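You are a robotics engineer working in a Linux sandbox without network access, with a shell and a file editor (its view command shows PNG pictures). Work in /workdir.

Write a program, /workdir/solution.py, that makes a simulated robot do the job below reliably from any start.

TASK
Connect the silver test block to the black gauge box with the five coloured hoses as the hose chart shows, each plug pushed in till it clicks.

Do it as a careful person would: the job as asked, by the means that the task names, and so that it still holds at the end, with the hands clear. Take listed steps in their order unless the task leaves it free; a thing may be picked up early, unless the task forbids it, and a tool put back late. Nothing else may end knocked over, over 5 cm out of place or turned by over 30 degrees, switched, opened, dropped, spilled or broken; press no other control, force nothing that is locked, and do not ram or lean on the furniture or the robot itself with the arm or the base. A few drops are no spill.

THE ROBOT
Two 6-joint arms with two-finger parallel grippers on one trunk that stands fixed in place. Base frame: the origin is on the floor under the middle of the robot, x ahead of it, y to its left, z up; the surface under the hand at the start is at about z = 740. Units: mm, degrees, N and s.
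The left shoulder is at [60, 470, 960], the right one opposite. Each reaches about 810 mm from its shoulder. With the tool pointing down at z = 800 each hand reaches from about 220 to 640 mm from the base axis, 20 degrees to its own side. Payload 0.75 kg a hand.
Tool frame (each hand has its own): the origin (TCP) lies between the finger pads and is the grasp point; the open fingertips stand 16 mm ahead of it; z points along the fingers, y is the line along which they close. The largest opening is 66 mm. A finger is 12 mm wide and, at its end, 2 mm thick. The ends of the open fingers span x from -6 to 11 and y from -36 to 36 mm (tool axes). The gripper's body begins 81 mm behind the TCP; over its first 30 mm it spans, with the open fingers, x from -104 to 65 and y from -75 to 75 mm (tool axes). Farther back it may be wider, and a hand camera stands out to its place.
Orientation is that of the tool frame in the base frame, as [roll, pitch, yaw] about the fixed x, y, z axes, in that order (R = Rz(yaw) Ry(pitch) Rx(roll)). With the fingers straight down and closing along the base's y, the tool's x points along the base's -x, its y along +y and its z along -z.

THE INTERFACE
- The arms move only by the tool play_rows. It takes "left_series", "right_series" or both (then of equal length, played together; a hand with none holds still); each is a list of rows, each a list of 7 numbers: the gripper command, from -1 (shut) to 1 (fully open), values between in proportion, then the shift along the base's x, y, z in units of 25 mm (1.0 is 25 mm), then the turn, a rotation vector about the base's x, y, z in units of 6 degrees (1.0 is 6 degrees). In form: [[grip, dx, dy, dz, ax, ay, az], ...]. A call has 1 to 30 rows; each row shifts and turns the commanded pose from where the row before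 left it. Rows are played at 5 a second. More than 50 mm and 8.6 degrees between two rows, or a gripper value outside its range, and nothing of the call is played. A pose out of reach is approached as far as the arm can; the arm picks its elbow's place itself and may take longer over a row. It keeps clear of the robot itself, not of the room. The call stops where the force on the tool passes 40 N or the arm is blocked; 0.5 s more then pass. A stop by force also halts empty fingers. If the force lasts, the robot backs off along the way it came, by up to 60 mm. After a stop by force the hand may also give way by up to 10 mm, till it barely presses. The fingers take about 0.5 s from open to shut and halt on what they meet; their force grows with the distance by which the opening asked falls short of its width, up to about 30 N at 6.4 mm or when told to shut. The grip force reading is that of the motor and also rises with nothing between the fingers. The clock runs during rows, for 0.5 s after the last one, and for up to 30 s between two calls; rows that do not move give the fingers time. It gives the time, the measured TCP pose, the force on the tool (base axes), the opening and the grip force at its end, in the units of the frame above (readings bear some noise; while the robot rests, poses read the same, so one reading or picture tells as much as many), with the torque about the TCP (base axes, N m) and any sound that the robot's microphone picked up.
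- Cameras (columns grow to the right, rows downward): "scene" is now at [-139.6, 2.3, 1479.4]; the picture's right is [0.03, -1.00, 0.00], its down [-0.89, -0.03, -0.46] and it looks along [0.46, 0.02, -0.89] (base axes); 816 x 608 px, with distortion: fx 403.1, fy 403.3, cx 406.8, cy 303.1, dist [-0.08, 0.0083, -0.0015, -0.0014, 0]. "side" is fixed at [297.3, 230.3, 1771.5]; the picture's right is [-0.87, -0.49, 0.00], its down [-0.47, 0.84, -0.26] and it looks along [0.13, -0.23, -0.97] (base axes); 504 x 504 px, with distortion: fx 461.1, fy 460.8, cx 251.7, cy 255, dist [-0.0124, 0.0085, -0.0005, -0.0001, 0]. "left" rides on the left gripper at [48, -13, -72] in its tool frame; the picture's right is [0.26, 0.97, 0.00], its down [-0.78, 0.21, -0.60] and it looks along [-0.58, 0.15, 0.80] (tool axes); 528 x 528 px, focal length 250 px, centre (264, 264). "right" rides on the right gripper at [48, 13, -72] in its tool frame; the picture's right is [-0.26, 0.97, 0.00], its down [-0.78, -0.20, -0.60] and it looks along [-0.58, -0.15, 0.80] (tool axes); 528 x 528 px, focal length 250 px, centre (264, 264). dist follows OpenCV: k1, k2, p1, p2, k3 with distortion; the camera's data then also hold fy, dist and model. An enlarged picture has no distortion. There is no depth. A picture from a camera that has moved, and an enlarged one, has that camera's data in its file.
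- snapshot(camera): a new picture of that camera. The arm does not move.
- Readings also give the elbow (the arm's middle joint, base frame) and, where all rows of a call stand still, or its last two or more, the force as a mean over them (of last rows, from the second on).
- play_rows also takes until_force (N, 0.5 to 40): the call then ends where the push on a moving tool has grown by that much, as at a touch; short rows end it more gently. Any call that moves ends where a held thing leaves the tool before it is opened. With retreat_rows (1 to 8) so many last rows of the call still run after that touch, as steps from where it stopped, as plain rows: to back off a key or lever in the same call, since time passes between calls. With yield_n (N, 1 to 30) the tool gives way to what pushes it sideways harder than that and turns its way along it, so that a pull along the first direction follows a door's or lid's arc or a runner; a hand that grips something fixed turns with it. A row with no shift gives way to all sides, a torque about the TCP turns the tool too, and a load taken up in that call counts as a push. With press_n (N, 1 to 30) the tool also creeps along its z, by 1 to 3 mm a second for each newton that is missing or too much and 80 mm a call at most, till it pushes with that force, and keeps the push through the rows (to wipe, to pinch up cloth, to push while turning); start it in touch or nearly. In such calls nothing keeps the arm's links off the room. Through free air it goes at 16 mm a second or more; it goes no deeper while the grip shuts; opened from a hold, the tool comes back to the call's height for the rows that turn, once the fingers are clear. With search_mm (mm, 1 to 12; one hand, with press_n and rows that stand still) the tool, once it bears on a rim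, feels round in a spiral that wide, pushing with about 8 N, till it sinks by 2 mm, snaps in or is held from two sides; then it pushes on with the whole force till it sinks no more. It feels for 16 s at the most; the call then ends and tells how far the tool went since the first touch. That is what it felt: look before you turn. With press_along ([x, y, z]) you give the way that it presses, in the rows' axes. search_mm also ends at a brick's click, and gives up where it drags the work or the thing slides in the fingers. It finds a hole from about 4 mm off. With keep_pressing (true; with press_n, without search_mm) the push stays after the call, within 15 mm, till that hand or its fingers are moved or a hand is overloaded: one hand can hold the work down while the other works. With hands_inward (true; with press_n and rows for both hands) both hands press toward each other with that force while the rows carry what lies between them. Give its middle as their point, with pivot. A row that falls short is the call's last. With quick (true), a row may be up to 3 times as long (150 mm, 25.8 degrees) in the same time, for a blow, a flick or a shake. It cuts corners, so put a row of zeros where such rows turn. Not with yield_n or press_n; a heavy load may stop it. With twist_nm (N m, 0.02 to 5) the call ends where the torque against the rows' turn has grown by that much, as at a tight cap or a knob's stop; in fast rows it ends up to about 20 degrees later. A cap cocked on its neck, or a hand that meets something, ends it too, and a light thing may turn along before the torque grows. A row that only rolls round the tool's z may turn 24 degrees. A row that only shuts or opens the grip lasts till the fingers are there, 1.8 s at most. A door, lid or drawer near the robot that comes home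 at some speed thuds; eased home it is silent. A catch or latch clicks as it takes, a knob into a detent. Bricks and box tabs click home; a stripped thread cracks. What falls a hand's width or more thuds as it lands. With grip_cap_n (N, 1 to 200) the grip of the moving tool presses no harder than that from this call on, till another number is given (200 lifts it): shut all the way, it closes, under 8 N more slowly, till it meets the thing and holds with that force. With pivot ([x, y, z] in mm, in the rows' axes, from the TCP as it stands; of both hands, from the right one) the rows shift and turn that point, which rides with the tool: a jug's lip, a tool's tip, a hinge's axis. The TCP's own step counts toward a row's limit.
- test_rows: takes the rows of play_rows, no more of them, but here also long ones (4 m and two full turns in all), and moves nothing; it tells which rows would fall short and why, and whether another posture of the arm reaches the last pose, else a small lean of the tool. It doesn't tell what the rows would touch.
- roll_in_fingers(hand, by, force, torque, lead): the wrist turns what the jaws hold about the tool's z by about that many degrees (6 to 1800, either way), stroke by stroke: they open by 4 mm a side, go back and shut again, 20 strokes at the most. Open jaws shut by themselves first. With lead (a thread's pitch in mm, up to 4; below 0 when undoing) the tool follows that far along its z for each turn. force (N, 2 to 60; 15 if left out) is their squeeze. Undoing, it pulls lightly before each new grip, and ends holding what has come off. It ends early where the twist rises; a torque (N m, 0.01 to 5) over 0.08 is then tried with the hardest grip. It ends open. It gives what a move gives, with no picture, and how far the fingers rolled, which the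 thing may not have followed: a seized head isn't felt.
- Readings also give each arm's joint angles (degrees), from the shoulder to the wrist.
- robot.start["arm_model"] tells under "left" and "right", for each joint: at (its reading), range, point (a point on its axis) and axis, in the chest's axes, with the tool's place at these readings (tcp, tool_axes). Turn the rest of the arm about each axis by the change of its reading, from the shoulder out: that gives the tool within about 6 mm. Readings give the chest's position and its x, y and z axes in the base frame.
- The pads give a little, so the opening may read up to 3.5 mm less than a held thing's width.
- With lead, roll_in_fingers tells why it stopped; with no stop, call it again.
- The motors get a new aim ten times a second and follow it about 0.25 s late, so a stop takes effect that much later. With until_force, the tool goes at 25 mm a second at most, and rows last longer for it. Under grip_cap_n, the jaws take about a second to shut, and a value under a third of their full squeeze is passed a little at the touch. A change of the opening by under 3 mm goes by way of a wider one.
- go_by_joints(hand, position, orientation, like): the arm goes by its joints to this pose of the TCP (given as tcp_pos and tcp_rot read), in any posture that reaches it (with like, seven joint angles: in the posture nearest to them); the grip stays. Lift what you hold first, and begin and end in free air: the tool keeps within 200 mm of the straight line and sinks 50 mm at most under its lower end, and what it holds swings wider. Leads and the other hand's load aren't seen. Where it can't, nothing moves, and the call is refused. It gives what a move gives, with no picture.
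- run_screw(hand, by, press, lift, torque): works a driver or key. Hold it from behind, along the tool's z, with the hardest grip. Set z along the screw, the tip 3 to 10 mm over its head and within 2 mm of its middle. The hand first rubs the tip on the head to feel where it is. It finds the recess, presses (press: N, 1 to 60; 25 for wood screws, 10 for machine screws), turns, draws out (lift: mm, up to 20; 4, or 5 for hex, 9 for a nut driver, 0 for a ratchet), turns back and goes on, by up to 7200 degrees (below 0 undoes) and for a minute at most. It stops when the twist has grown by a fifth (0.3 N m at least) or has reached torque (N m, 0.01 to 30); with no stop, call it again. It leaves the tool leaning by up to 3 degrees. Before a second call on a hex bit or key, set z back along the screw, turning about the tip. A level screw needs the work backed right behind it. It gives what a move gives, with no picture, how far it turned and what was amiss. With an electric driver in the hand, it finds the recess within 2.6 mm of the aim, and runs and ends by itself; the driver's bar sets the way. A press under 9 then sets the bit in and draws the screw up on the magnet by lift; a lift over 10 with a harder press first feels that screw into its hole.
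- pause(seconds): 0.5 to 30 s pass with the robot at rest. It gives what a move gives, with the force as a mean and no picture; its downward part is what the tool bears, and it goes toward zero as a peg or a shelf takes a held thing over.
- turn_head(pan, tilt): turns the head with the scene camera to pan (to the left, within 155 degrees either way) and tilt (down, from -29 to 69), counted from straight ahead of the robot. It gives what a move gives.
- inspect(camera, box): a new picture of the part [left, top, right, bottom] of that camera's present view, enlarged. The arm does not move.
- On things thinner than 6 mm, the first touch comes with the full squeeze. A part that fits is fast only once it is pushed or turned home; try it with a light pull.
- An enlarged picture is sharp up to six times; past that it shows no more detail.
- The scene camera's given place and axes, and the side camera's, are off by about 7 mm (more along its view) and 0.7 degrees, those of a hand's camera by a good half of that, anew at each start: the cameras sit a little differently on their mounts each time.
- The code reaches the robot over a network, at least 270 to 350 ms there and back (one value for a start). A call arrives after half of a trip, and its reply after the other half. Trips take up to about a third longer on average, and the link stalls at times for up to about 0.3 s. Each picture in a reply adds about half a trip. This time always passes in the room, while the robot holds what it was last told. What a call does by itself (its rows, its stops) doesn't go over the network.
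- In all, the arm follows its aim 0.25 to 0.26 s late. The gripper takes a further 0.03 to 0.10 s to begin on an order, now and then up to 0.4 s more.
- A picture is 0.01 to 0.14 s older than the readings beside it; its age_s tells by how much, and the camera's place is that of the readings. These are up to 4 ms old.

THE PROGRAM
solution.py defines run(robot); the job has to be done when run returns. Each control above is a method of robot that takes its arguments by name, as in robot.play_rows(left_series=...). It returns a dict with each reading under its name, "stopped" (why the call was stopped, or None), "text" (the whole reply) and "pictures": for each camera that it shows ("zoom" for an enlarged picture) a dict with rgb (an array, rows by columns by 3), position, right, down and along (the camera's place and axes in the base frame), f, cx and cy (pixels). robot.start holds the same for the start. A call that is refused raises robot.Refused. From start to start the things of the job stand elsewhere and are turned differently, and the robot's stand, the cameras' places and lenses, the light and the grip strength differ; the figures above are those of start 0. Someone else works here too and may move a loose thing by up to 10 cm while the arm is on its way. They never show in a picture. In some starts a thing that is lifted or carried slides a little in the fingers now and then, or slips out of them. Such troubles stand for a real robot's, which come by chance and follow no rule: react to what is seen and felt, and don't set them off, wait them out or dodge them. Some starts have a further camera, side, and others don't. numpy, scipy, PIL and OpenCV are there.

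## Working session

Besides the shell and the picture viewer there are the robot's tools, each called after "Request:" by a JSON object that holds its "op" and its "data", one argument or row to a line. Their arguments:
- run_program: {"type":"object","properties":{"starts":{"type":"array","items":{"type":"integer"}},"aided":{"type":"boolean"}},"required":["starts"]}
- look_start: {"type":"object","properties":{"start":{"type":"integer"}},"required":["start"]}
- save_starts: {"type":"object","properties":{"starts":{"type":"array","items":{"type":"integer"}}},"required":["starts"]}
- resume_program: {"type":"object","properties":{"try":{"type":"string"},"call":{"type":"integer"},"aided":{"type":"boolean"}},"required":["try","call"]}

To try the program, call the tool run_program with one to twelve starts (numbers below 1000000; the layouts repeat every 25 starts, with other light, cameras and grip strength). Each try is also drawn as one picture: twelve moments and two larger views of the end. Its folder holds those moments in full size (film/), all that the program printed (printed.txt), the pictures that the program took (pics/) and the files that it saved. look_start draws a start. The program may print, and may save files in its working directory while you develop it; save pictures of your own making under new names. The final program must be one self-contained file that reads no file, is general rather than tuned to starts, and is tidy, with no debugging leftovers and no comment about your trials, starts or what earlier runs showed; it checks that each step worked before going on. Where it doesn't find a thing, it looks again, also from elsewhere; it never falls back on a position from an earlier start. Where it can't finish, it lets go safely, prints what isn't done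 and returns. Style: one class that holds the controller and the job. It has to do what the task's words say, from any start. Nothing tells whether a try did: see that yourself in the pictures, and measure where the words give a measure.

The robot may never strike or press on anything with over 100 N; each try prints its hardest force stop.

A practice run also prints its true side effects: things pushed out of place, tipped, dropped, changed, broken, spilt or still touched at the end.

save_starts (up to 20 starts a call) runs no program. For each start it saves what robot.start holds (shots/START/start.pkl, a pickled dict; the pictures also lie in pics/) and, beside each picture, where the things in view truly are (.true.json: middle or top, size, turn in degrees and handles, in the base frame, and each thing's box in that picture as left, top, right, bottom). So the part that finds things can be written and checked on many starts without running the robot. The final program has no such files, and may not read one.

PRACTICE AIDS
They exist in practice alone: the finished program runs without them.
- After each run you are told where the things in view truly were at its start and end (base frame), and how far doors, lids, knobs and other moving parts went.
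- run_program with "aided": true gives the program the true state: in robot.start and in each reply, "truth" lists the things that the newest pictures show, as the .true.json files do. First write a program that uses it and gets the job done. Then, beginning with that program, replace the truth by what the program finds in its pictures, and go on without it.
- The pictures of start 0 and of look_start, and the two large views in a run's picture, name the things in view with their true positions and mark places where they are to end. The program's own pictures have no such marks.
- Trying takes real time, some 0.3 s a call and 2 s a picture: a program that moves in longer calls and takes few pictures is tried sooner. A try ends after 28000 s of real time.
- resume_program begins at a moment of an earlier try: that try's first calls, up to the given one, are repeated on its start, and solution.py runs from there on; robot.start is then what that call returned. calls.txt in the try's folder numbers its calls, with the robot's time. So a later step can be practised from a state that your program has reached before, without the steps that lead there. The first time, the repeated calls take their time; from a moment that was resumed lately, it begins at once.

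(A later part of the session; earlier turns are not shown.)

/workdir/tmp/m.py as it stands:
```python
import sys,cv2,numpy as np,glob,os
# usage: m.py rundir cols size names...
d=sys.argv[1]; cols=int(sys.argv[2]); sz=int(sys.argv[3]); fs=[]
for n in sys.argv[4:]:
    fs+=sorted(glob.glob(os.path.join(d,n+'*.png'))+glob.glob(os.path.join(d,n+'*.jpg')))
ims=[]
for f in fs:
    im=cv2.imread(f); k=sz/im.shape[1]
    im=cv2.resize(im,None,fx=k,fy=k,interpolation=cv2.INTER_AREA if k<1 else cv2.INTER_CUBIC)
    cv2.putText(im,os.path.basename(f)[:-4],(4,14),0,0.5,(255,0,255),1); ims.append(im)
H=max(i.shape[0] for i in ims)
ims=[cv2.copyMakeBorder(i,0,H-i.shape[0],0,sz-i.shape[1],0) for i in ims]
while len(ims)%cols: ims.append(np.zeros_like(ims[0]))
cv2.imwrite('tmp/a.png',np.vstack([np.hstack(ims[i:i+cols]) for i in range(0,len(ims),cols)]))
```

Request:
{"op": "run_program", "data": {
  "starts": [25,26,27,28,29,30,31,32,33,34,35,36],
  "aided": true
}}

```text
start 25: the program ran to its end; ended at 24 s after 19 calls; force stops 0; side effects: th green hose a is still touched; th green hose b is still touched; picture: runs/007_start25/film.png
truly, at the start (base frame, mm): blue test hose middle [419.0, 43.0, 743.0]; blue test plug middle [413.0, 317.0, 749.0], turned 9.0 degrees; blue test plug middle [413.0, -231.0, 749.0], turned 169.0 degrees; green test hose middle [271.0, -36.0, 743.0]; green test plug middle [274.0, 238.0, 749.0], turned 170.0 degrees; green test plug middle [268.0, -310.0, 749.0], turned 0.0 degrees; red test hose middle [396.0, -43.0, 743.0]; red test plug middle [402.0, 232.0, 749.0], turned 162.0 degrees; red test plug middle [397.0, -317.0, 749.0], turned 173.0 degrees; yellow test hose middle [449.0, -39.0, 743.0]; yellow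 test plug middle [458.0, 235.0, 749.0], turned -1.0 degrees; yellow test plug middle [441.0, -313.0, 749.0], turned 1.0 degrees; white test hose middle [328.0, 29.0, 743.0]; white test plug middle [327.0, 304.0, 749.0], turned 171.0 degrees; white test plug middle [329.0, -244.0, 749.0], turned 1.0 degrees; black gauge box middle [551.0, -132.0, 776.0], turned -82.0 degrees
truly, at the end (base frame, mm): blue test hose middle [419.0, 43.0, 743.0]; blue test plug middle [413.0, 317.0, 749.0], turned 9.0 degrees; blue test plug middle [413.0, -231.0, 749.0], turned 169.0 degrees; green test hose middle [271.0, -32.0, 792.0]; green test plug middle [265.0, 245.0, 788.0], turned -173.0 degrees; green test plug middle [277.0, -309.0, 800.0], turned 1.0 degrees; red test hose middle [396.0, -43.0, 743.0]; red test plug middle [402.0, 232.0, 749.0], turned 162.0 degrees; red test plug middle [397.0, -317.0, 749.0], turned 173.0 degrees; yellow test hose middle [449.0, -39.0, 743.0]; yellow test plug middle [458.0, 235.0, 749.0], turned -1.0 degrees; yellow test plug middle [441.0, -313.0, 749.0], turned 1.0 degrees; white test hose middle [328.0, 29.0, 743.0]; white test plug middle [327.0, 304.0, 749.0], turned 171.0 degrees; white test plug middle [329.0, -244.0, 749.0], turned 1.0 degrees; blue check valve middle [360.0, -377.0, 755.0], turned 90.0 degrees

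start 26: the program ran to its end; ended at 22 s after 18 calls; force stops 0; side effects: th red hose a is still touched; th red hose b is still touched; th white hose is still touched; picture: runs/007_start26/film.png
truly, at the start (base frame, mm): blue test hose middle [451.0, -59.0, 744.0]; blue test plug middle [507.0, 207.0, 748.0], turned -179.0 degrees; blue test plug middle [426.0, -326.0, 747.0], turned 10.0 degrees; green test hose middle [304.0, -88.0, 743.0]; green test plug middle [288.0, 185.0, 749.0], turned 174.0 degrees; green test plug middle [319.0, -362.0, 749.0], turned 4.0 degrees; red test hose middle [385.0, -81.0, 743.0]; red test plug middle [379.0, 193.0, 749.0], turned 5.0 degrees; red test plug middle [391.0, -354.0, 749.0], turned 2.0 degrees; yellow test hose middle [463.0, -45.0, 743.0]; yellow test plug middle [462.0, 229.0, 749.0], turned -179.0 degrees; yellow test plug middle [463.0, -319.0, 749.0], turned 1.0 degrees; white test hose middle [360.0, -14.0, 743.0]; white test plug middle [366.0, 260.0, 749.0], turned 153.0 degrees; white test plug middle [353.0, -287.0, 749.0], turned 0.0 degrees; silver test block middle [612.0, 133.0, 773.0], turned -78.0 degrees
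truly, at the end (base frame, mm): blue test hose middle [451.0, -59.0, 744.0]; blue test plug middle [507.0, 207.0, 748.0], turned -179.0 degrees; blue test plug middle [426.0, -326.0, 747.0], turned 10.0 degrees; green test hose middle [304.0, -88.0, 743.0]; green test plug middle [288.0, 185.0, 749.0], turned 174.0 degrees; green test plug middle [319.0, -362.0, 749.0], turned 4.0 degrees; red test hose middle [390.0, -83.0, 773.0]; red test plug middle [382.0, 187.0, 797.0], turned -147.0 degrees; red test plug middle [394.0, -352.0, 801.0], turned 10.0 degrees; yellow test hose middle [463.0, -45.0, 743.0]; yellow test plug middle [462.0, 229.0, 749.0], turned -179.0 degrees; yellow test plug middle [463.0, -319.0, 749.0], turned 1.0 degrees; white test hose middle [365.0, -15.0, 757.0]; white test plug middle [365.0, 249.0, 769.0], turned -15.0 degrees; white test plug middle [344.0, -287.0, 747.0], turned 176.0 degrees; red check valve middle [420.0, -427.0, 755.0], turned 150.0 degrees

start 27: the program ran to its end; ended at 23 s after 18 calls; force stops 0; side effects: th blue hose a is still touched; th blue hose b is still touched; picture: runs/007_start27/film.png
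truly, at the start (base frame, mm): blue test hose middle [363.0, 66.0, 743.0]; blue test plug middle [364.0, 340.0, 749.0], turned 1.0 degrees; blue test plug middle [363.0, -208.0, 749.0], turned 2.0 degrees; green test hose middle [225.0, 77.0, 743.0]; green test plug middle [218.0, 351.0, 749.0], turned 175.0 degrees; green test plug middle [232.0, -197.0, 749.0], turned 2.0 degrees; red test hose middle [302.0, -36.0, 744.0]; red test plug middle [335.0, 236.0, 748.0], turned 178.0 degrees; red test plug middle [263.0, -307.0, 747.0], turned -8.0 degrees; yellow test hose middle [411.0, 94.0, 743.0]; yellow test plug middle [427.0, 368.0, 749.0], turned -3.0 degrees; yellow test plug middle [394.0, -179.0, 749.0], turned 2.0 degrees; white test hose middle [296.0, 50.0, 743.0]; white test plug middle [305.0, 320.0, 749.0], turned -14.0 degrees; white test plug middle [290.0, -219.0, 749.0], turned -13.0 degrees; black gauge box middle [515.0, -73.0, 776.0], turned -100.0 degrees
truly, at the end (base frame, mm): blue test hose middle [361.0, 66.0, 786.0]; blue test plug middle [369.0, 341.0, 798.0], turned -1.0 degrees; blue test plug middle [360.0, -208.0, 797.0], turned -12.0 degrees; green test hose middle [225.0, 77.0, 743.0]; green test plug middle [218.0, 351.0, 749.0], turned 175.0 degrees; green test plug middle [232.0, -197.0, 749.0], turned 2.0 degrees; red test hose middle [302.0, -36.0, 744.0]; red test plug middle [335.0, 236.0, 748.0], turned 178.0 degrees; red test plug middle [263.0, -307.0, 747.0], turned -8.0 degrees; yellow test hose middle [411.0, 94.0, 743.0]; yellow test plug middle [427.0, 368.0, 749.0], turned -3.0 degrees; yellow test plug middle [394.0, -179.0, 749.0], turned 2.0 degrees; white test hose middle [296.0, 50.0, 743.0]; white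 test plug middle [305.0, 320.0, 749.0], turned -14.0 degrees; white test plug middle [290.0, -219.0, 749.0], turned -13.0 degrees; red check valve middle [370.0, -327.0, 755.0], turned 150.0 degrees

start 28: the program ran to its end; ended at 22 s after 17 calls; force stops 0; side effects: th white hose a is still touched; th white hose b is still touched; picture: runs/007_start28/film.png
truly, at the start (base frame, mm): blue test hose middle [380.0, 94.0, 743.0]; blue test plug middle [381.0, 368.0, 749.0], turned 1.0 degrees; blue test plug middle [380.0, -180.0, 749.0], turned 2.0 degrees; green test hose middle [241.0, -16.0, 743.0]; green test plug middle [245.0, 258.0, 749.0], turned 170.0 degrees; green test plug middle [237.0, -290.0, 749.0], turned 0.0 degrees; red test hose middle [350.0, 22.0, 743.0]; red test plug middle [344.0, 296.0, 749.0], turned 5.0 degrees; red test plug middle [355.0, -252.0, 749.0], turned 2.0 degrees; yellow test hose middle [413.0, 56.0, 743.0]; yellow test plug middle [413.0, 330.0, 749.0], turned 1.0 degrees; yellow test plug middle [413.0, -218.0, 749.0], turned 3.0 degrees; white test hose middle [301.0, 71.0, 743.0]; white test plug middle [312.0, 345.0, 749.0], turned 168.0 degrees; white test plug middle [289.0, -203.0, 749.0], turned -1.0 degrees; black gauge box middle [510.0, -90.0, 776.0], turned -98.0 degrees
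truly, at the end (base frame, mm): blue test hose middle [380.0, 94.0, 743.0]; blue test plug middle [381.0, 368.0, 749.0], turned 1.0 degrees; blue test plug middle [380.0, -180.0, 749.0], turned 2.0 degrees; green test hose middle [241.0, -16.0, 743.0]; green test plug middle [245.0, 258.0, 749.0], turned 170.0 degrees; green test plug middle [237.0, -290.0, 749.0], turned 0.0 degrees; red test hose middle [350.0, 22.0, 743.0]; red test plug middle [344.0, 296.0, 749.0], turned 5.0 degrees; red test plug middle [355.0, -252.0, 749.0], turned 2.0 degrees; yellow test hose middle [413.0, 56.0, 743.0]; yellow test plug middle [413.0, 330.0, 749.0], turned 1.0 degrees; yellow test plug middle [413.0, -218.0, 749.0], turned 3.0 degrees; white test hose middle [299.0, 71.0, 773.0]; white test plug middle [313.0, 339.0, 802.0], turned -111.0 degrees; white test plug middle [290.0, -197.0, 800.0], turned 9.0 degrees; blue check valve middle [310.0, -327.0, 755.0], turned 90.0 degrees

start 29: the program ran to its end; ended at 22 s after 18 calls; force stops 0; side effects: th green hose a is still touched; th green hose b is still touched; picture: runs/007_start29/film.png
truly, at the start (base frame, mm): blue test hose middle [426.0, 91.0, 745.0]; blue test plug middle [413.0, 363.0, 747.0], turned 0.0 degrees; blue test plug middle [426.0, -182.0, 748.0], turned 176.0 degrees; green test hose middle [296.0, 62.0, 743.0]; green test plug middle [283.0, 336.0, 749.0], turned 173.0 degrees; green test plug middle [308.0, -212.0, 749.0], turned 3.0 degrees; red test hose middle [459.0, 108.0, 743.0]; red test plug middle [493.0, 376.0, 749.0], turned -175.0 degrees; red test plug middle [374.0, -152.0, 749.0], turned 158.0 degrees; yellow test hose middle [578.0, 41.0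, 743.0]; yellow test plug middle [512.0, 307.0, 749.0], turned 14.0 degrees; yellow test plug middle [645.0, -225.0, 749.0], turned -166.0 degrees; white test hose middle [332.0, 133.0, 743.0]; white test plug middle [343.0, 407.0, 749.0], turned 168.0 degrees; white test plug middle [321.0, -141.0, 749.0], turned -1.0 degrees; blue check valve middle [360.0, -277.0, 755.0], turned 90.0 degrees
truly, at the end (base frame, mm): blue test hose middle [426.0, 91.0, 745.0]; blue test plug middle [413.0, 363.0, 747.0], turned 0.0 degrees; blue test plug middle [426.0, -182.0, 748.0], turned 176.0 degrees; green test hose middle [293.0, 63.0, 796.0]; green test plug middle [284.0, 339.0, 801.0], turned -175.0 degrees; green test plug middle [304.0, -213.0, 798.0], turned -7.0 degrees; red test hose middle [459.0, 108.0, 743.0]; red test plug middle [493.0, 376.0, 749.0], turned -175.0 degrees; red test plug middle [374.0, -152.0, 749.0], turned 158.0 degrees; yellow test hose middle [578.0, 41.0, 743.0]; yellow test plug middle [512.0, 307.0, 749.0], turned 14.0 degrees; yellow test plug middle [645.0, -225.0, 749.0], turned -166.0 degrees; white test hose middle [332.0, 133.0, 743.0]; white test plug middle [343.0, 407.0, 749.0], turned 168.0 degrees; white test plug middle [321.0, -141.0, 749.0], turned -1.0 degrees; blue check valve middle [360.0, -277.0, 755.0], turned 90.0 degrees

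start 30: the program ran to its end; ended at 23 s after 18 calls; force stops 0; side effects: th green hose a is still touched; th green hose b is still touched; picture: runs/007_start30/film.png
truly, at the start (base frame, mm): blue test hose middle [421.0, 80.0, 743.0]; blue test plug middle [421.0, 354.0, 749.0], turned 1.0 degrees; blue test plug middle [421.0, -195.0, 749.0], turned 2.0 degrees; green test hose middle [289.0, 41.0, 743.0]; green test plug middle [287.0, 315.0, 749.0], turned 171.0 degrees; green test plug middle [290.0, -233.0, 749.0], turned 1.0 degrees; red test hose middle [385.0, 62.0, 743.0]; red test plug middle [387.0, 336.0, 749.0], turned 4.0 degrees; red test plug middle [382.0, -212.0, 749.0], turned 0.0 degrees; yellow test hose middle [463.0, 56.0, 743.0]; yellow test plug middle [463.0, 330.0, 749.0], turned 1.0 degrees; yellow test plug middle [463.0, -219.0, 749.0], turned 3.0 degrees; white test hose middle [331.0, 68.0, 743.0]; white test plug middle [319.0, 342.0, 749.0], turned 173.0 degrees; white test plug middle [344.0, -205.0, 749.0], turned 4.0 degrees; blue check valve middle [360.0, -327.0, 755.0], turned 90.0 degrees
truly, at the end (base frame, mm): blue test hose middle [421.0, 80.0, 743.0]; blue test plug middle [421.0, 354.0, 749.0], turned 1.0 degrees; blue test plug middle [421.0, -195.0, 749.0], turned 2.0 degrees; green test hose middle [288.0, 42.0, 775.0]; green test plug middle [289.0, 313.0, 800.0], turned 4.0 degrees; green test plug middle [292.0, -230.0, 795.0], turned 96.0 degrees; red test hose middle [385.0, 62.0, 743.0]; red test plug middle [387.0, 336.0, 749.0], turned 4.0 degrees; red test plug middle [382.0, -212.0, 749.0], turned 0.0 degrees; yellow test hose middle [463.0, 56.0, 743.0];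 yellow test plug middle [463.0, 330.0, 749.0], turned 1.0 degrees; yellow test plug middle [463.0, -219.0, 749.0], turned 3.0 degrees; white test hose middle [331.0, 68.0, 743.0]; white test plug middle [319.0, 342.0, 749.0], turned 173.0 degrees; white test plug middle [344.0, -205.0, 749.0], turned 4.0 degrees; blue check valve middle [360.0, -327.0, 755.0], turned 90.0 degrees

start 31: the program ran to its end; ended at 24 s after 19 calls; force stops 0; side effects: th blue hose a is still touched; picture: runs/007_start31/film.png
truly, at the start (base frame, mm): blue test hose middle [363.0, 112.0, 743.0]; blue test plug middle [364.0, 386.0, 749.0], turned 1.0 degrees; blue test plug middle [363.0, -162.0, 749.0], turned 2.0 degrees; green test hose middle [231.0, 119.0, 743.0]; green test plug middle [232.0, 393.0, 749.0], turned 170.0 degrees; green test plug middle [230.0, -155.0, 749.0], turned 1.0 degrees; red test hose middle [329.0, 105.0, 743.0]; red test plug middle [329.0, 380.0, 749.0], turned 2.0 degrees; red test plug middle [329.0, -169.0, 749.0], turned 1.0 degrees; yellow test hose middle [486.0, 49.0, 743.0]; yellow test plug middle [506.0, 323.0, 749.0], turned -3.0 degrees; yellow test plug middle [466.0, -224.0, 749.0], turned 2.0 degrees; white test hose middle [284.0, 117.0, 743.0]; white test plug middle [290.0, 391.0, 749.0], turned 169.0 degrees; white test plug middle [278.0, -157.0, 749.0], turned 0.0 degrees; black gauge box middle [553.0, -34.0, 776.0], turned -95.0 degrees
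truly, at the end (base frame, mm): blue test hose middle [365.0, 122.0, 756.0]; blue test plug middle [371.0, 391.0, 800.0], turned -171.0 degrees; blue test plug middle [355.0, -150.0, 749.0], turned 175.0 degrees; green test hose middle [231.0, 119.0, 743.0]; green test plug middle [232.0, 393.0, 749.0], turned 170.0 degrees; green test plug middle [230.0, -155.0, 749.0], turned 1.0 degrees; red test hose middle [329.0, 105.0, 743.0]; red test plug middle [329.0, 380.0, 749.0], turned 175.0 degrees; red test plug middle [326.0, -169.0, 749.0], turned 4.0 degrees; yellow test hose middle [486.0, 49.0, 743.0]; yellow test plug middle [506.0, 323.0, 749.0], turned -3.0 degrees; yellow test plug middle [466.0, -224.0, 749.0], turned 2.0 degrees; white test hose middle [284.0, 117.0, 743.0]; white test plug middle [290.0, 391.0, 749.0], turned 169.0 degrees; white test plug middle [278.0, -157.0, 749.0], turned 0.0 degrees; red check valve middle [370.0, -277.0, 755.0], turned 150.0 degrees

start 32: the program ran to its end; ended at 24 s after 19 calls; force stops 0; side effects: th white hose a is still touched; th white hose b is still touched; picture: runs/007_start32/film.png
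truly, at the start (base frame, mm): blue test hose middle [467.0, 29.0, 745.0]; blue test plug middle [418.0, 297.0, 747.0], turned 4.0 degrees; blue test plug middle [493.0, -238.0, 748.0], turned 172.0 degrees; green test hose middle [313.0, -75.0, 743.0]; green test plug middle [313.0, 198.0, 749.0], turned -179.0 degrees; green test plug middle [313.0, -349.0, 749.0], turned -1.0 degrees; red test hose middle [391.0, -6.0, 743.0]; red test plug middle [377.0, 268.0, 749.0], turned 7.0 degrees; red test plug middle [404.0, -280.0, 749.0], turned 4.0 degrees; yellow test hose middle [490.0, -46.0, 746.0]; yellow test plug middle [478.0, 225.0, 748.0], turned 179.0 degrees; yellow test plug middle [506.0, -318.0, 747.0], turned -3.0 degrees; white test hose middle [310.0, -31.0, 745.0]; white test plug middle [266.0, 237.0, 747.0], turned 0.0 degrees; white test plug middle [362.0, -298.0, 748.0], turned -178.0 degrees; black gauge box middle [615.0, -127.0, 776.0], turned -89.0 degrees
truly, at the end (base frame, mm): blue test hose middle [467.0, 29.0, 745.0]; blue test plug middle [418.0, 297.0, 747.0], turned 4.0 degrees; blue test plug middle [493.0, -238.0, 748.0], turned 172.0 degrees; green test hose middle [313.0, -75.0, 743.0]; green test plug middle [313.0, 198.0, 749.0], turned -179.0 degrees; green test plug middle [313.0, -349.0, 749.0], turned 0.0 degrees; red test hose middle [391.0, -6.0, 743.0]; red test plug middle [377.0, 268.0, 749.0], turned 7.0 degrees; red test plug middle [404.0, -280.0, 749.0], turned 4.0 degrees; yellow test hose middle [490.0, -46.0, 746.0]; yellow test plug middle [478.0, 225.0, 748.0], turned 179.0 degrees; yellow test plug middle [506.0, -318.0, 747.0], turned -3.0 degrees; white test hose middle [320.0, -31.0, 770.0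]; white test plug middle [267.0, 232.0, 799.0], turned 6.0 degrees; white test plug middle [363.0, -297.0, 795.0], turned -178.0 degrees; blue check valve middle [360.0, -377.0, 755.0], turned 90.0 degrees

start 33: the program ran to its end; ended at 23 s after 19 calls; force stops 0; side effects: th red hose a is still touched; th red hose b is still touched; picture: runs/007_start33/film.png
truly, at the start (base frame, mm): blue test hose middle [371.0, 84.0, 743.0]; blue test plug middle [370.0, 358.0, 749.0], turned 1.0 degrees; blue test plug middle [372.0, -190.0, 749.0], turned 2.0 degrees; green test hose middle [233.0, 57.0, 743.0]; green test plug middle [223.0, 331.0, 749.0], turned 173.0 degrees; green test plug middle [243.0, -217.0, 749.0], turned 3.0 degrees; red test hose middle [327.0, 54.0, 743.0]; red test plug middle [327.0, 328.0, 749.0], turned 5.0 degrees; red test plug middle [326.0, -220.0, 749.0], turned 1.0 degrees; yellow test hose middle [528.0, -23.0, 743.0]; yellow test plug middle [471.0, 245.0, 749.0], turned 13.0 degrees; yellow test plug middle [584.0, -291.0, 749.0], turned 70.0 degrees; white test hose middle [286.0, 85.0, 743.0]; white test plug middle [295.0, 358.0, 749.0], turned 169.0 degrees; white test plug middle [277.0, -189.0, 749.0], turned -1.0 degrees; blue check valve middle [310.0, -327.0, 755.0], turned 90.0 degrees
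truly, at the end (base frame, mm): blue test hose middle [371.0, 84.0, 743.0]; blue test plug middle [370.0, 358.0, 749.0], turned 1.0 degrees; blue test plug middle [372.0, -190.0, 749.0], turned 2.0 degrees; green test hose middle [233.0, 57.0, 743.0]; green test plug middle [223.0, 331.0, 749.0], turned 173.0 degrees; green test plug middle [243.0, -217.0, 749.0], turned 3.0 degrees; red test hose middle [328.0, 53.0, 784.0]; red test plug middle [328.0, 326.0, 800.0], turned 178.0 degrees; red test plug middle [330.0, -220.0, 800.0], turned -7.0 degrees; yellow test hose middle [528.0, -23.0, 743.0]; yellow test plug middle [471.0, 245.0, 749.0], turned 13.0 degrees; yellow test plug middle [584.0, -291.0, 749.0], turned 70.0 degrees; white test hose middle [286.0, 85.0, 743.0]; white test plug middle [295.0, 358.0, 749.0], turned 176.0 degrees; white test plug middle [277.0, -189.0, 749.0], turned -1.0 degrees; blue check valve middle [310.0, -327.0, 755.0], turned 90.0 degrees

start 34: the program ran to its end; ended at 19 s after 17 calls; force stops 0; side effects: th red hose a is still touched; th red hose b is still touched; picture: runs/007_start34/film.png
truly, at the start (base frame, mm): blue test hose middle [375.0, 16.0, 745.0]; blue test plug middle [366.0, 290.0, 747.0], turned 3.0 degrees; blue test plug middle [385.0, -258.0, 748.0], turned -174.0 degrees; green test hose middle [233.0, 0.0, 743.0]; green test plug middle [232.0, 274.0, 749.0], turned 171.0 degrees; green test plug middle [234.0, -274.0, 749.0], turned 1.0 degrees; red test hose middle [340.0, -48.0, 743.0]; red test plug middle [310.0, 223.0, 749.0], turned 0.0 degrees; red test plug middle [374.0, -319.0, 749.0], turned 4.0 degrees; yellow test hose middle [329.0, -71.0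, 748.0]; yellow test plug middle [407.0, 191.0, 747.0], turned 162.0 degrees; yellow test plug middle [291.0, -341.0, 747.0], turned -4.0 degrees; white test hose middle [365.0, 44.0, 746.0]; white test plug middle [301.0, 310.0, 747.0], turned 12.0 degrees; white test plug middle [429.0, -222.0, 748.0], turned -165.0 degrees; silver test block middle [491.0, 166.0, 773.0], turned -90.0 degrees
truly, at the end (base frame, mm): blue test hose middle [375.0, 16.0, 745.0]; blue test plug middle [366.0, 290.0, 747.0], turned 3.0 degrees; blue test plug middle [385.0, -258.0, 748.0], turned -173.0 degrees; green test hose middle [233.0, 0.0, 743.0]; green test plug middle [232.0, 274.0, 749.0], turned 171.0 degrees; green test plug middle [234.0, -274.0, 749.0], turned 1.0 degrees; red test hose middle [344.0, -49.0, 774.0]; red test plug middle [312.0, 221.0, 791.0], turned 50.0 degrees; red test plug middle [377.0, -318.0, 802.0], turned 107.0 degrees; yellow test hose middle [331.0, -70.0, 750.0]; yellow test plug middle [407.0, 191.0, 747.0], turned 162.0 degrees; yellow test plug middle [290.0, -339.0, 747.0], turned -6.0 degrees; white test hose middle [363.0, 43.0, 746.0]; white test plug middle [305.0, 310.0, 747.0], turned 9.0 degrees; white test plug middle [429.0, -222.0, 747.0], turned -166.0 degrees; red check valve middle [370.0, -377.0, 755.0], turned 150.0 degrees

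start 35: the program ran to its end; ended at 22 s after 18 calls; force stops 0; side effects: th blue hose a is still touched; th blue hose b is still touched; th red hose is still touched; picture: runs/007_start35/film.png
truly, at the start (base frame, mm): blue test hose middle [370.0, 48.0, 743.0]; blue test plug middle [368.0, 322.0, 749.0], turned 10.0 degrees; blue test plug middle [370.0, -226.0, 749.0], turned 1.0 degrees; green test hose middle [245.0, -77.0, 745.0]; green test plug middle [282.0, 194.0, 747.0], turned 170.0 degrees; green test plug middle [249.0, -349.0, 747.0], turned 7.0 degrees; red test hose middle [350.0, -22.0, 743.0]; red test plug middle [339.0, 252.0, 749.0], turned 175.0 degrees; red test plug middle [364.0, -295.0, 749.0], turned 4.0 degrees; yellow test hose middle [419.0, 5.0, 743.0]; yellow test plug middle [422.0, 279.0, 749.0], turned 0.0 degrees; yellow test plug middle [416.0, -269.0, 749.0], turned 5.0 degrees; white test hose middle [243.0, 14.0, 744.0]; white test plug middle [225.0, 279.0, 747.0], turned 167.0 degrees; white test plug middle [258.0, -251.0, 747.0], turned -15.0 degrees; silver test block middle [508.0, 184.0, 773.0], turned -94.0 degrees
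truly, at the end (base frame, mm): blue test hose middle [369.0, 47.0, 789.0]; blue test plug middle [368.0, 322.0, 799.0], turned -122.0 degrees; blue test plug middle [365.0, -229.0, 796.0], turned 14.0 degrees; green test hose middle [245.0, -77.0, 745.0]; green test plug middle [282.0, 194.0, 747.0], turned 170.0 degrees; green test plug middle [249.0, -349.0, 747.0], turned 7.0 degrees; red test hose middle [351.0, -28.0, 762.0]; red test plug middle [336.0, 243.0, 747.0], turned 2.0 degrees; red test plug middle [371.0, -291.0, 755.0], turned -100.0 degrees; yellow test hose middle [419.0, 5.0, 743.0]; yellow test plug middle [422.0, 279.0, 749.0], turned 0.0 degrees; yellow test plug middle [416.0, -269.0, 749.0], turned 5.0 degrees; white test hose middle [243.0, 14.0, 744.0]; white test plug middle [225.0, 279.0, 747.0], turned 167.0 degrees; white test plug middle [258.0, -251.0, 747.0], turned -15.0 degrees; red check valve middle [370.0, -377.0, 755.0], turned 150.0 degrees

start 36: the program ran to its end; ended at 23 s after 19 calls; force stops 0; side effects: th blue hose a is still touched; th blue hose b is still touched; th red hose is still touched; picture: runs/007_start36/film.png
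truly, at the start (base frame, mm): blue test hose middle [351.0, 34.0, 745.0]; blue test plug middle [401.0, 302.0, 747.0], turned -2.0 degrees; blue test plug middle [283.0, -232.0, 748.0], turned 167.0 degrees; green test hose middle [268.0, 135.0, 743.0]; green test plug middle [263.0, 409.0, 749.0], turned 155.0 degrees; green test plug middle [273.0, -139.0, 749.0], turned 3.0 degrees; red test hose middle [399.0, 142.0, 745.0]; red test plug middle [415.0, 415.0, 747.0], turned -3.0 degrees; red test plug middle [382.0, -131.0, 748.0], turned -180.0 degrees; yellow test hose middle [449.0, 49.0, 743.0]; yellow test plug middle [485.0, 321.0, 749.0], turned -7.0 degrees; yellow test plug middle [413.0, -222.0, 749.0], turned -2.0 degrees; white test hose middle [329.0, 116.0, 744.0]; white test plug middle [346.0, 390.0, 749.0], turned -1.0 degrees; white test plug middle [311.0, -157.0, 749.0], turned -74.0 degrees; silver test block middle [578.0, 283.0, 773.0], turned -99.0 degrees
truly, at the end (base frame, mm): blue test hose middle [343.0, 35.0, 787.0]; blue test plug middle [399.0, 306.0, 795.0], turned 2.0 degrees; blue test plug middle [285.0, -235.0, 798.0], turned 173.0 degrees; green test hose middle [268.0, 135.0, 743.0]; green test plug middle [263.0, 409.0, 749.0], turned 155.0 degrees; green test plug middle [273.0, -139.0, 749.0], turned 3.0 degrees; red test hose middle [391.0, 152.0, 764.0]; red test plug middle [407.0, 414.0, 752.0], turned -147.0 degrees; red test plug middle [390.0, -118.0, 747.0], turned 1.0 degrees; yellow test hose middle [449.0, 49.0, 743.0]; yellow test plug middle [485.0, 321.0, 749.0], turned -7.0 degrees; yellow test plug middle [413.0, -222.0, 749.0], turned -2.0 degrees; white test hose middle [332.0, 116.0, 762.0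]; white test plug middle [341.0, 387.0, 747.0], turned -4.0 degrees; white test plug middle [314.0, -149.0, 753.0], turned -140.0 degrees; blue check valve middle [360.0, -277.0, 755.0], turned 90.0 degrees
```

```bash
cd /workdir
cat > tmp/load.py <<'E'
import pickle,glob,numpy as np,cv2
def logs(pat):
    for d in sorted(glob.glob('runs/'+pat),key=lambda s:(s.split('_')[0],int(s.split('start')[1]))):
        try: yield int(d.split('start')[1]),pickle.load(open(d+'/log.pkl','rb'))
        except FileNotFoundError: pass
def grid(ims,cols,sz=None,f='tmp/a.png'):
    if sz: ims=[cv2.resize(i,(sz,int(i.shape[0]*sz/i.shape[1])),interpolation=cv2.INTER_AREA) for i in ims]
    H=max(i.shape[0] for i in ims);W=max(i.shape[1] for i in ims)
    ims=[cv2.copyMakeBorder(i,0,H-i.shape[0],0,W-i.shape[1],0) for i in ims]
    while len(ims)%cols: ims.append(np.zeros_like(ims[0]))
    cv2.imwrite(f,np.vstack([np.hstack(ims[i:i+cols]) for i in range(0,len(ims),cols)])[:,:,::-1])
E
python3 - <<'E'
import sys; sys.path.insert(0,'/workdir/tmp')
import os; os.chdir('/workdir')
from load import *
ims=[]
for s,L in logs('007*'):
    P=[l for l in L if l[0]=='pic']
    t=open(f'runs/007_start{s}/dbg.txt').read().split('\n')[5]
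    for l in P[-2:]:
        im=l[2]['rgb'].copy(); cv2.putText(im,f"{s} {t} {l[3][l[1]+'_finger_gap']}",(5,30),0,1,(255,0,255),2); ims.append(im)
grid(ims,6,300)
E
```

```text
(no output)
```

View /workdir/tmp/a.png

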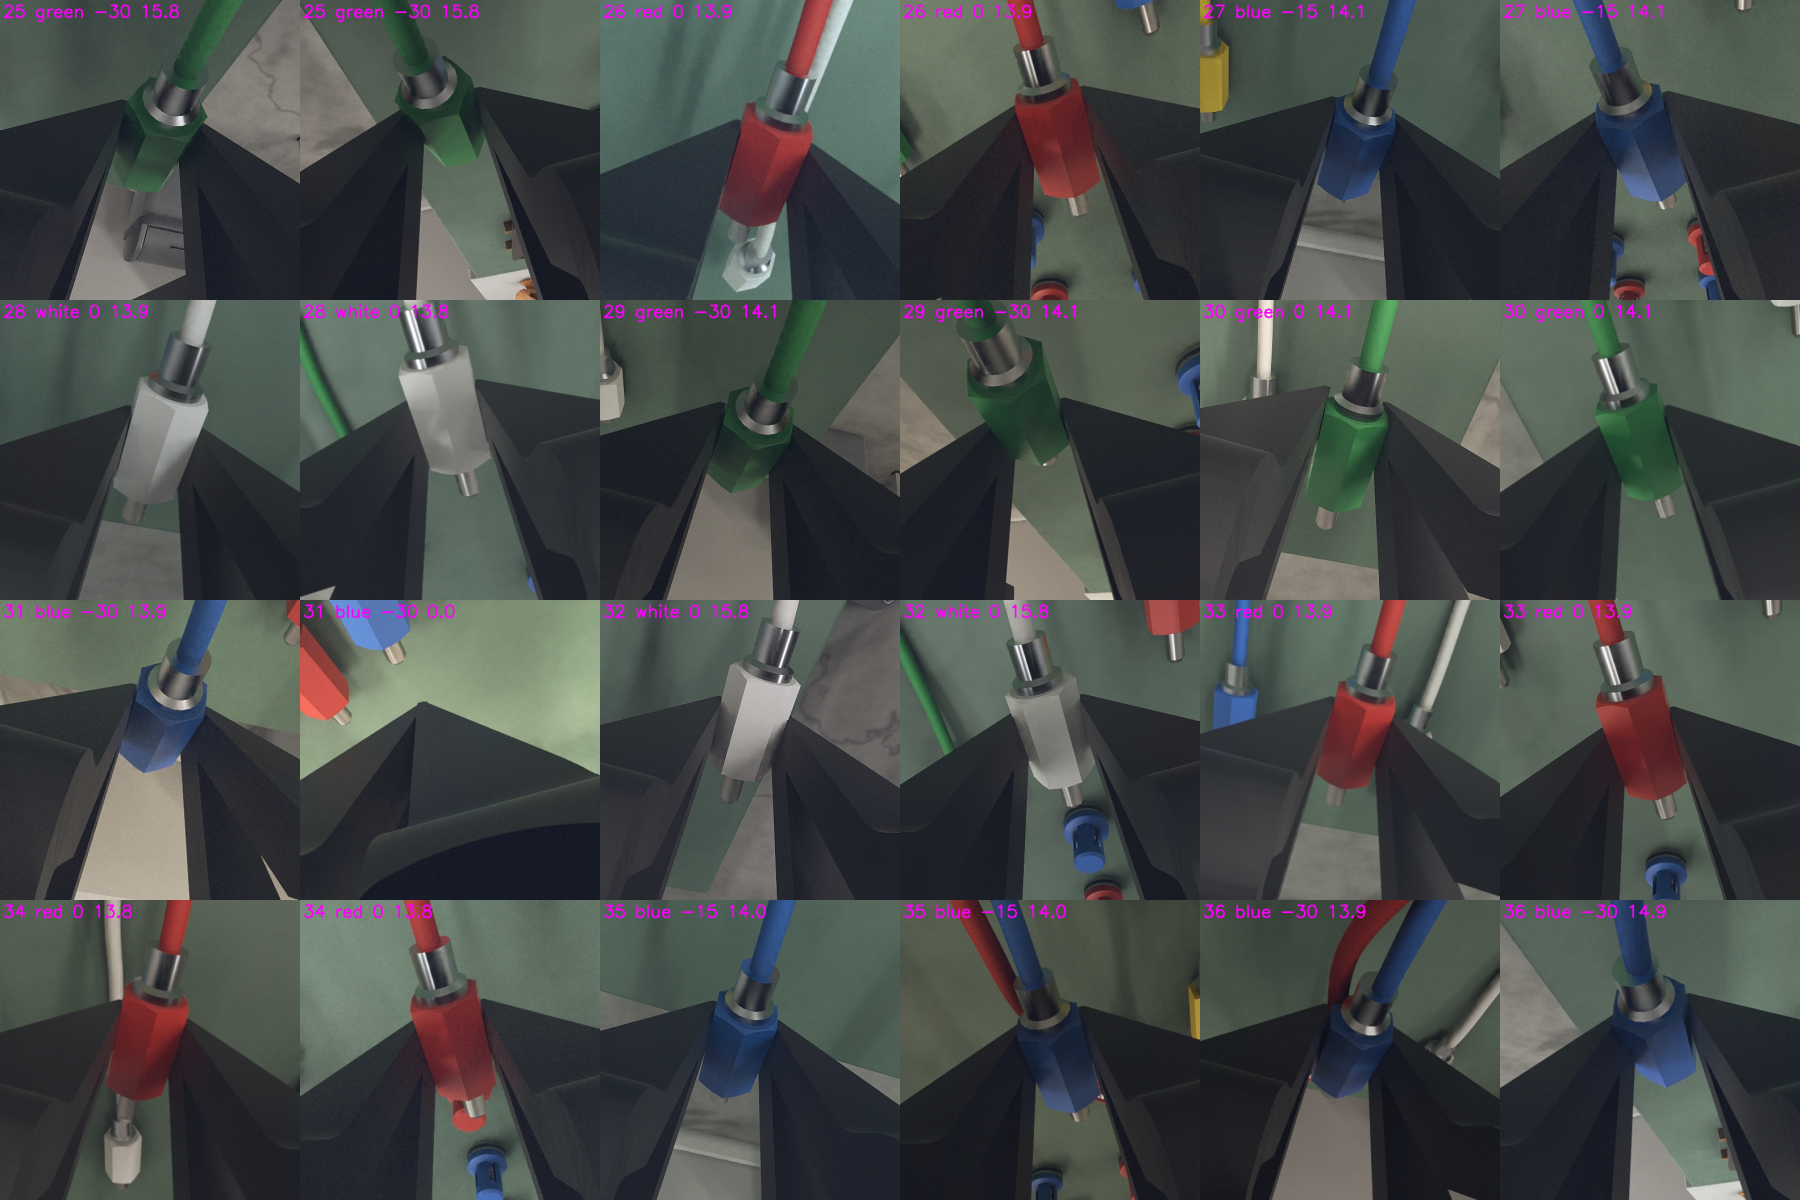

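```bash
cd /workdir; cat > tmp/sv1.py <<'E'
import sys; sys.path.insert(0,'tmp')
from load import *
np.set_printoptions(precision=2,suppress=True,linewidth=200)
def proj(p,P):
    v=(np.array(P,float)-p['position'])@np.array([p['right'],p['down'],p['along']]).T
    return v[...,:2]/v[...,2:]*p['f']+[p['cx'],p['cy']]
def mosaic(pics,z):
    x,y=np.meshgrid(np.arange(700,150,-1.),np.arange(520,-520,-1.),indexing='ij')
    P=np.dstack([x,y,np.full_like(x,z)]);out=np.zeros(x.shape+(3,),np.uint8)
    for p in pics:
        u=proj(p,P).astype(np.float32);h,w=p['rgb'].shape[:2]
        ok=(u[...,0]>=0)&(u[...,0]<=w-1)&(u[...,1]>=0)&(u[...,1]<=h-1)
        out[ok]=cv2.remap(p['rgb'],u[...,0],u[...,1],cv2.INTER_LINEAR)[ok]
    return out
ims=[]
for s,L in logs('007*'):
    P=[l[2] for l in L if l[0]=='pic']
    if s==25: print([(p['rgb'].shape,p['f']) for p in P[:4]])
    ims.append(mosaic(P[1:3],748))
grid(ims,3,640)
grid([[l[2] for l in L if l[0]=='pic'][k]['rgb'] for s,L in logs('007*') if s in(25,31) for k in (1,3)],2,f='tmp/b.png')
E
python3 tmp/sv1.py
```

```text
[((608, 816, 3), 408.7), ((606, 816, 3), 1130.4), ((606, 816, 3), 1079.3), ((606, 816, 3), 1040.2)]
```

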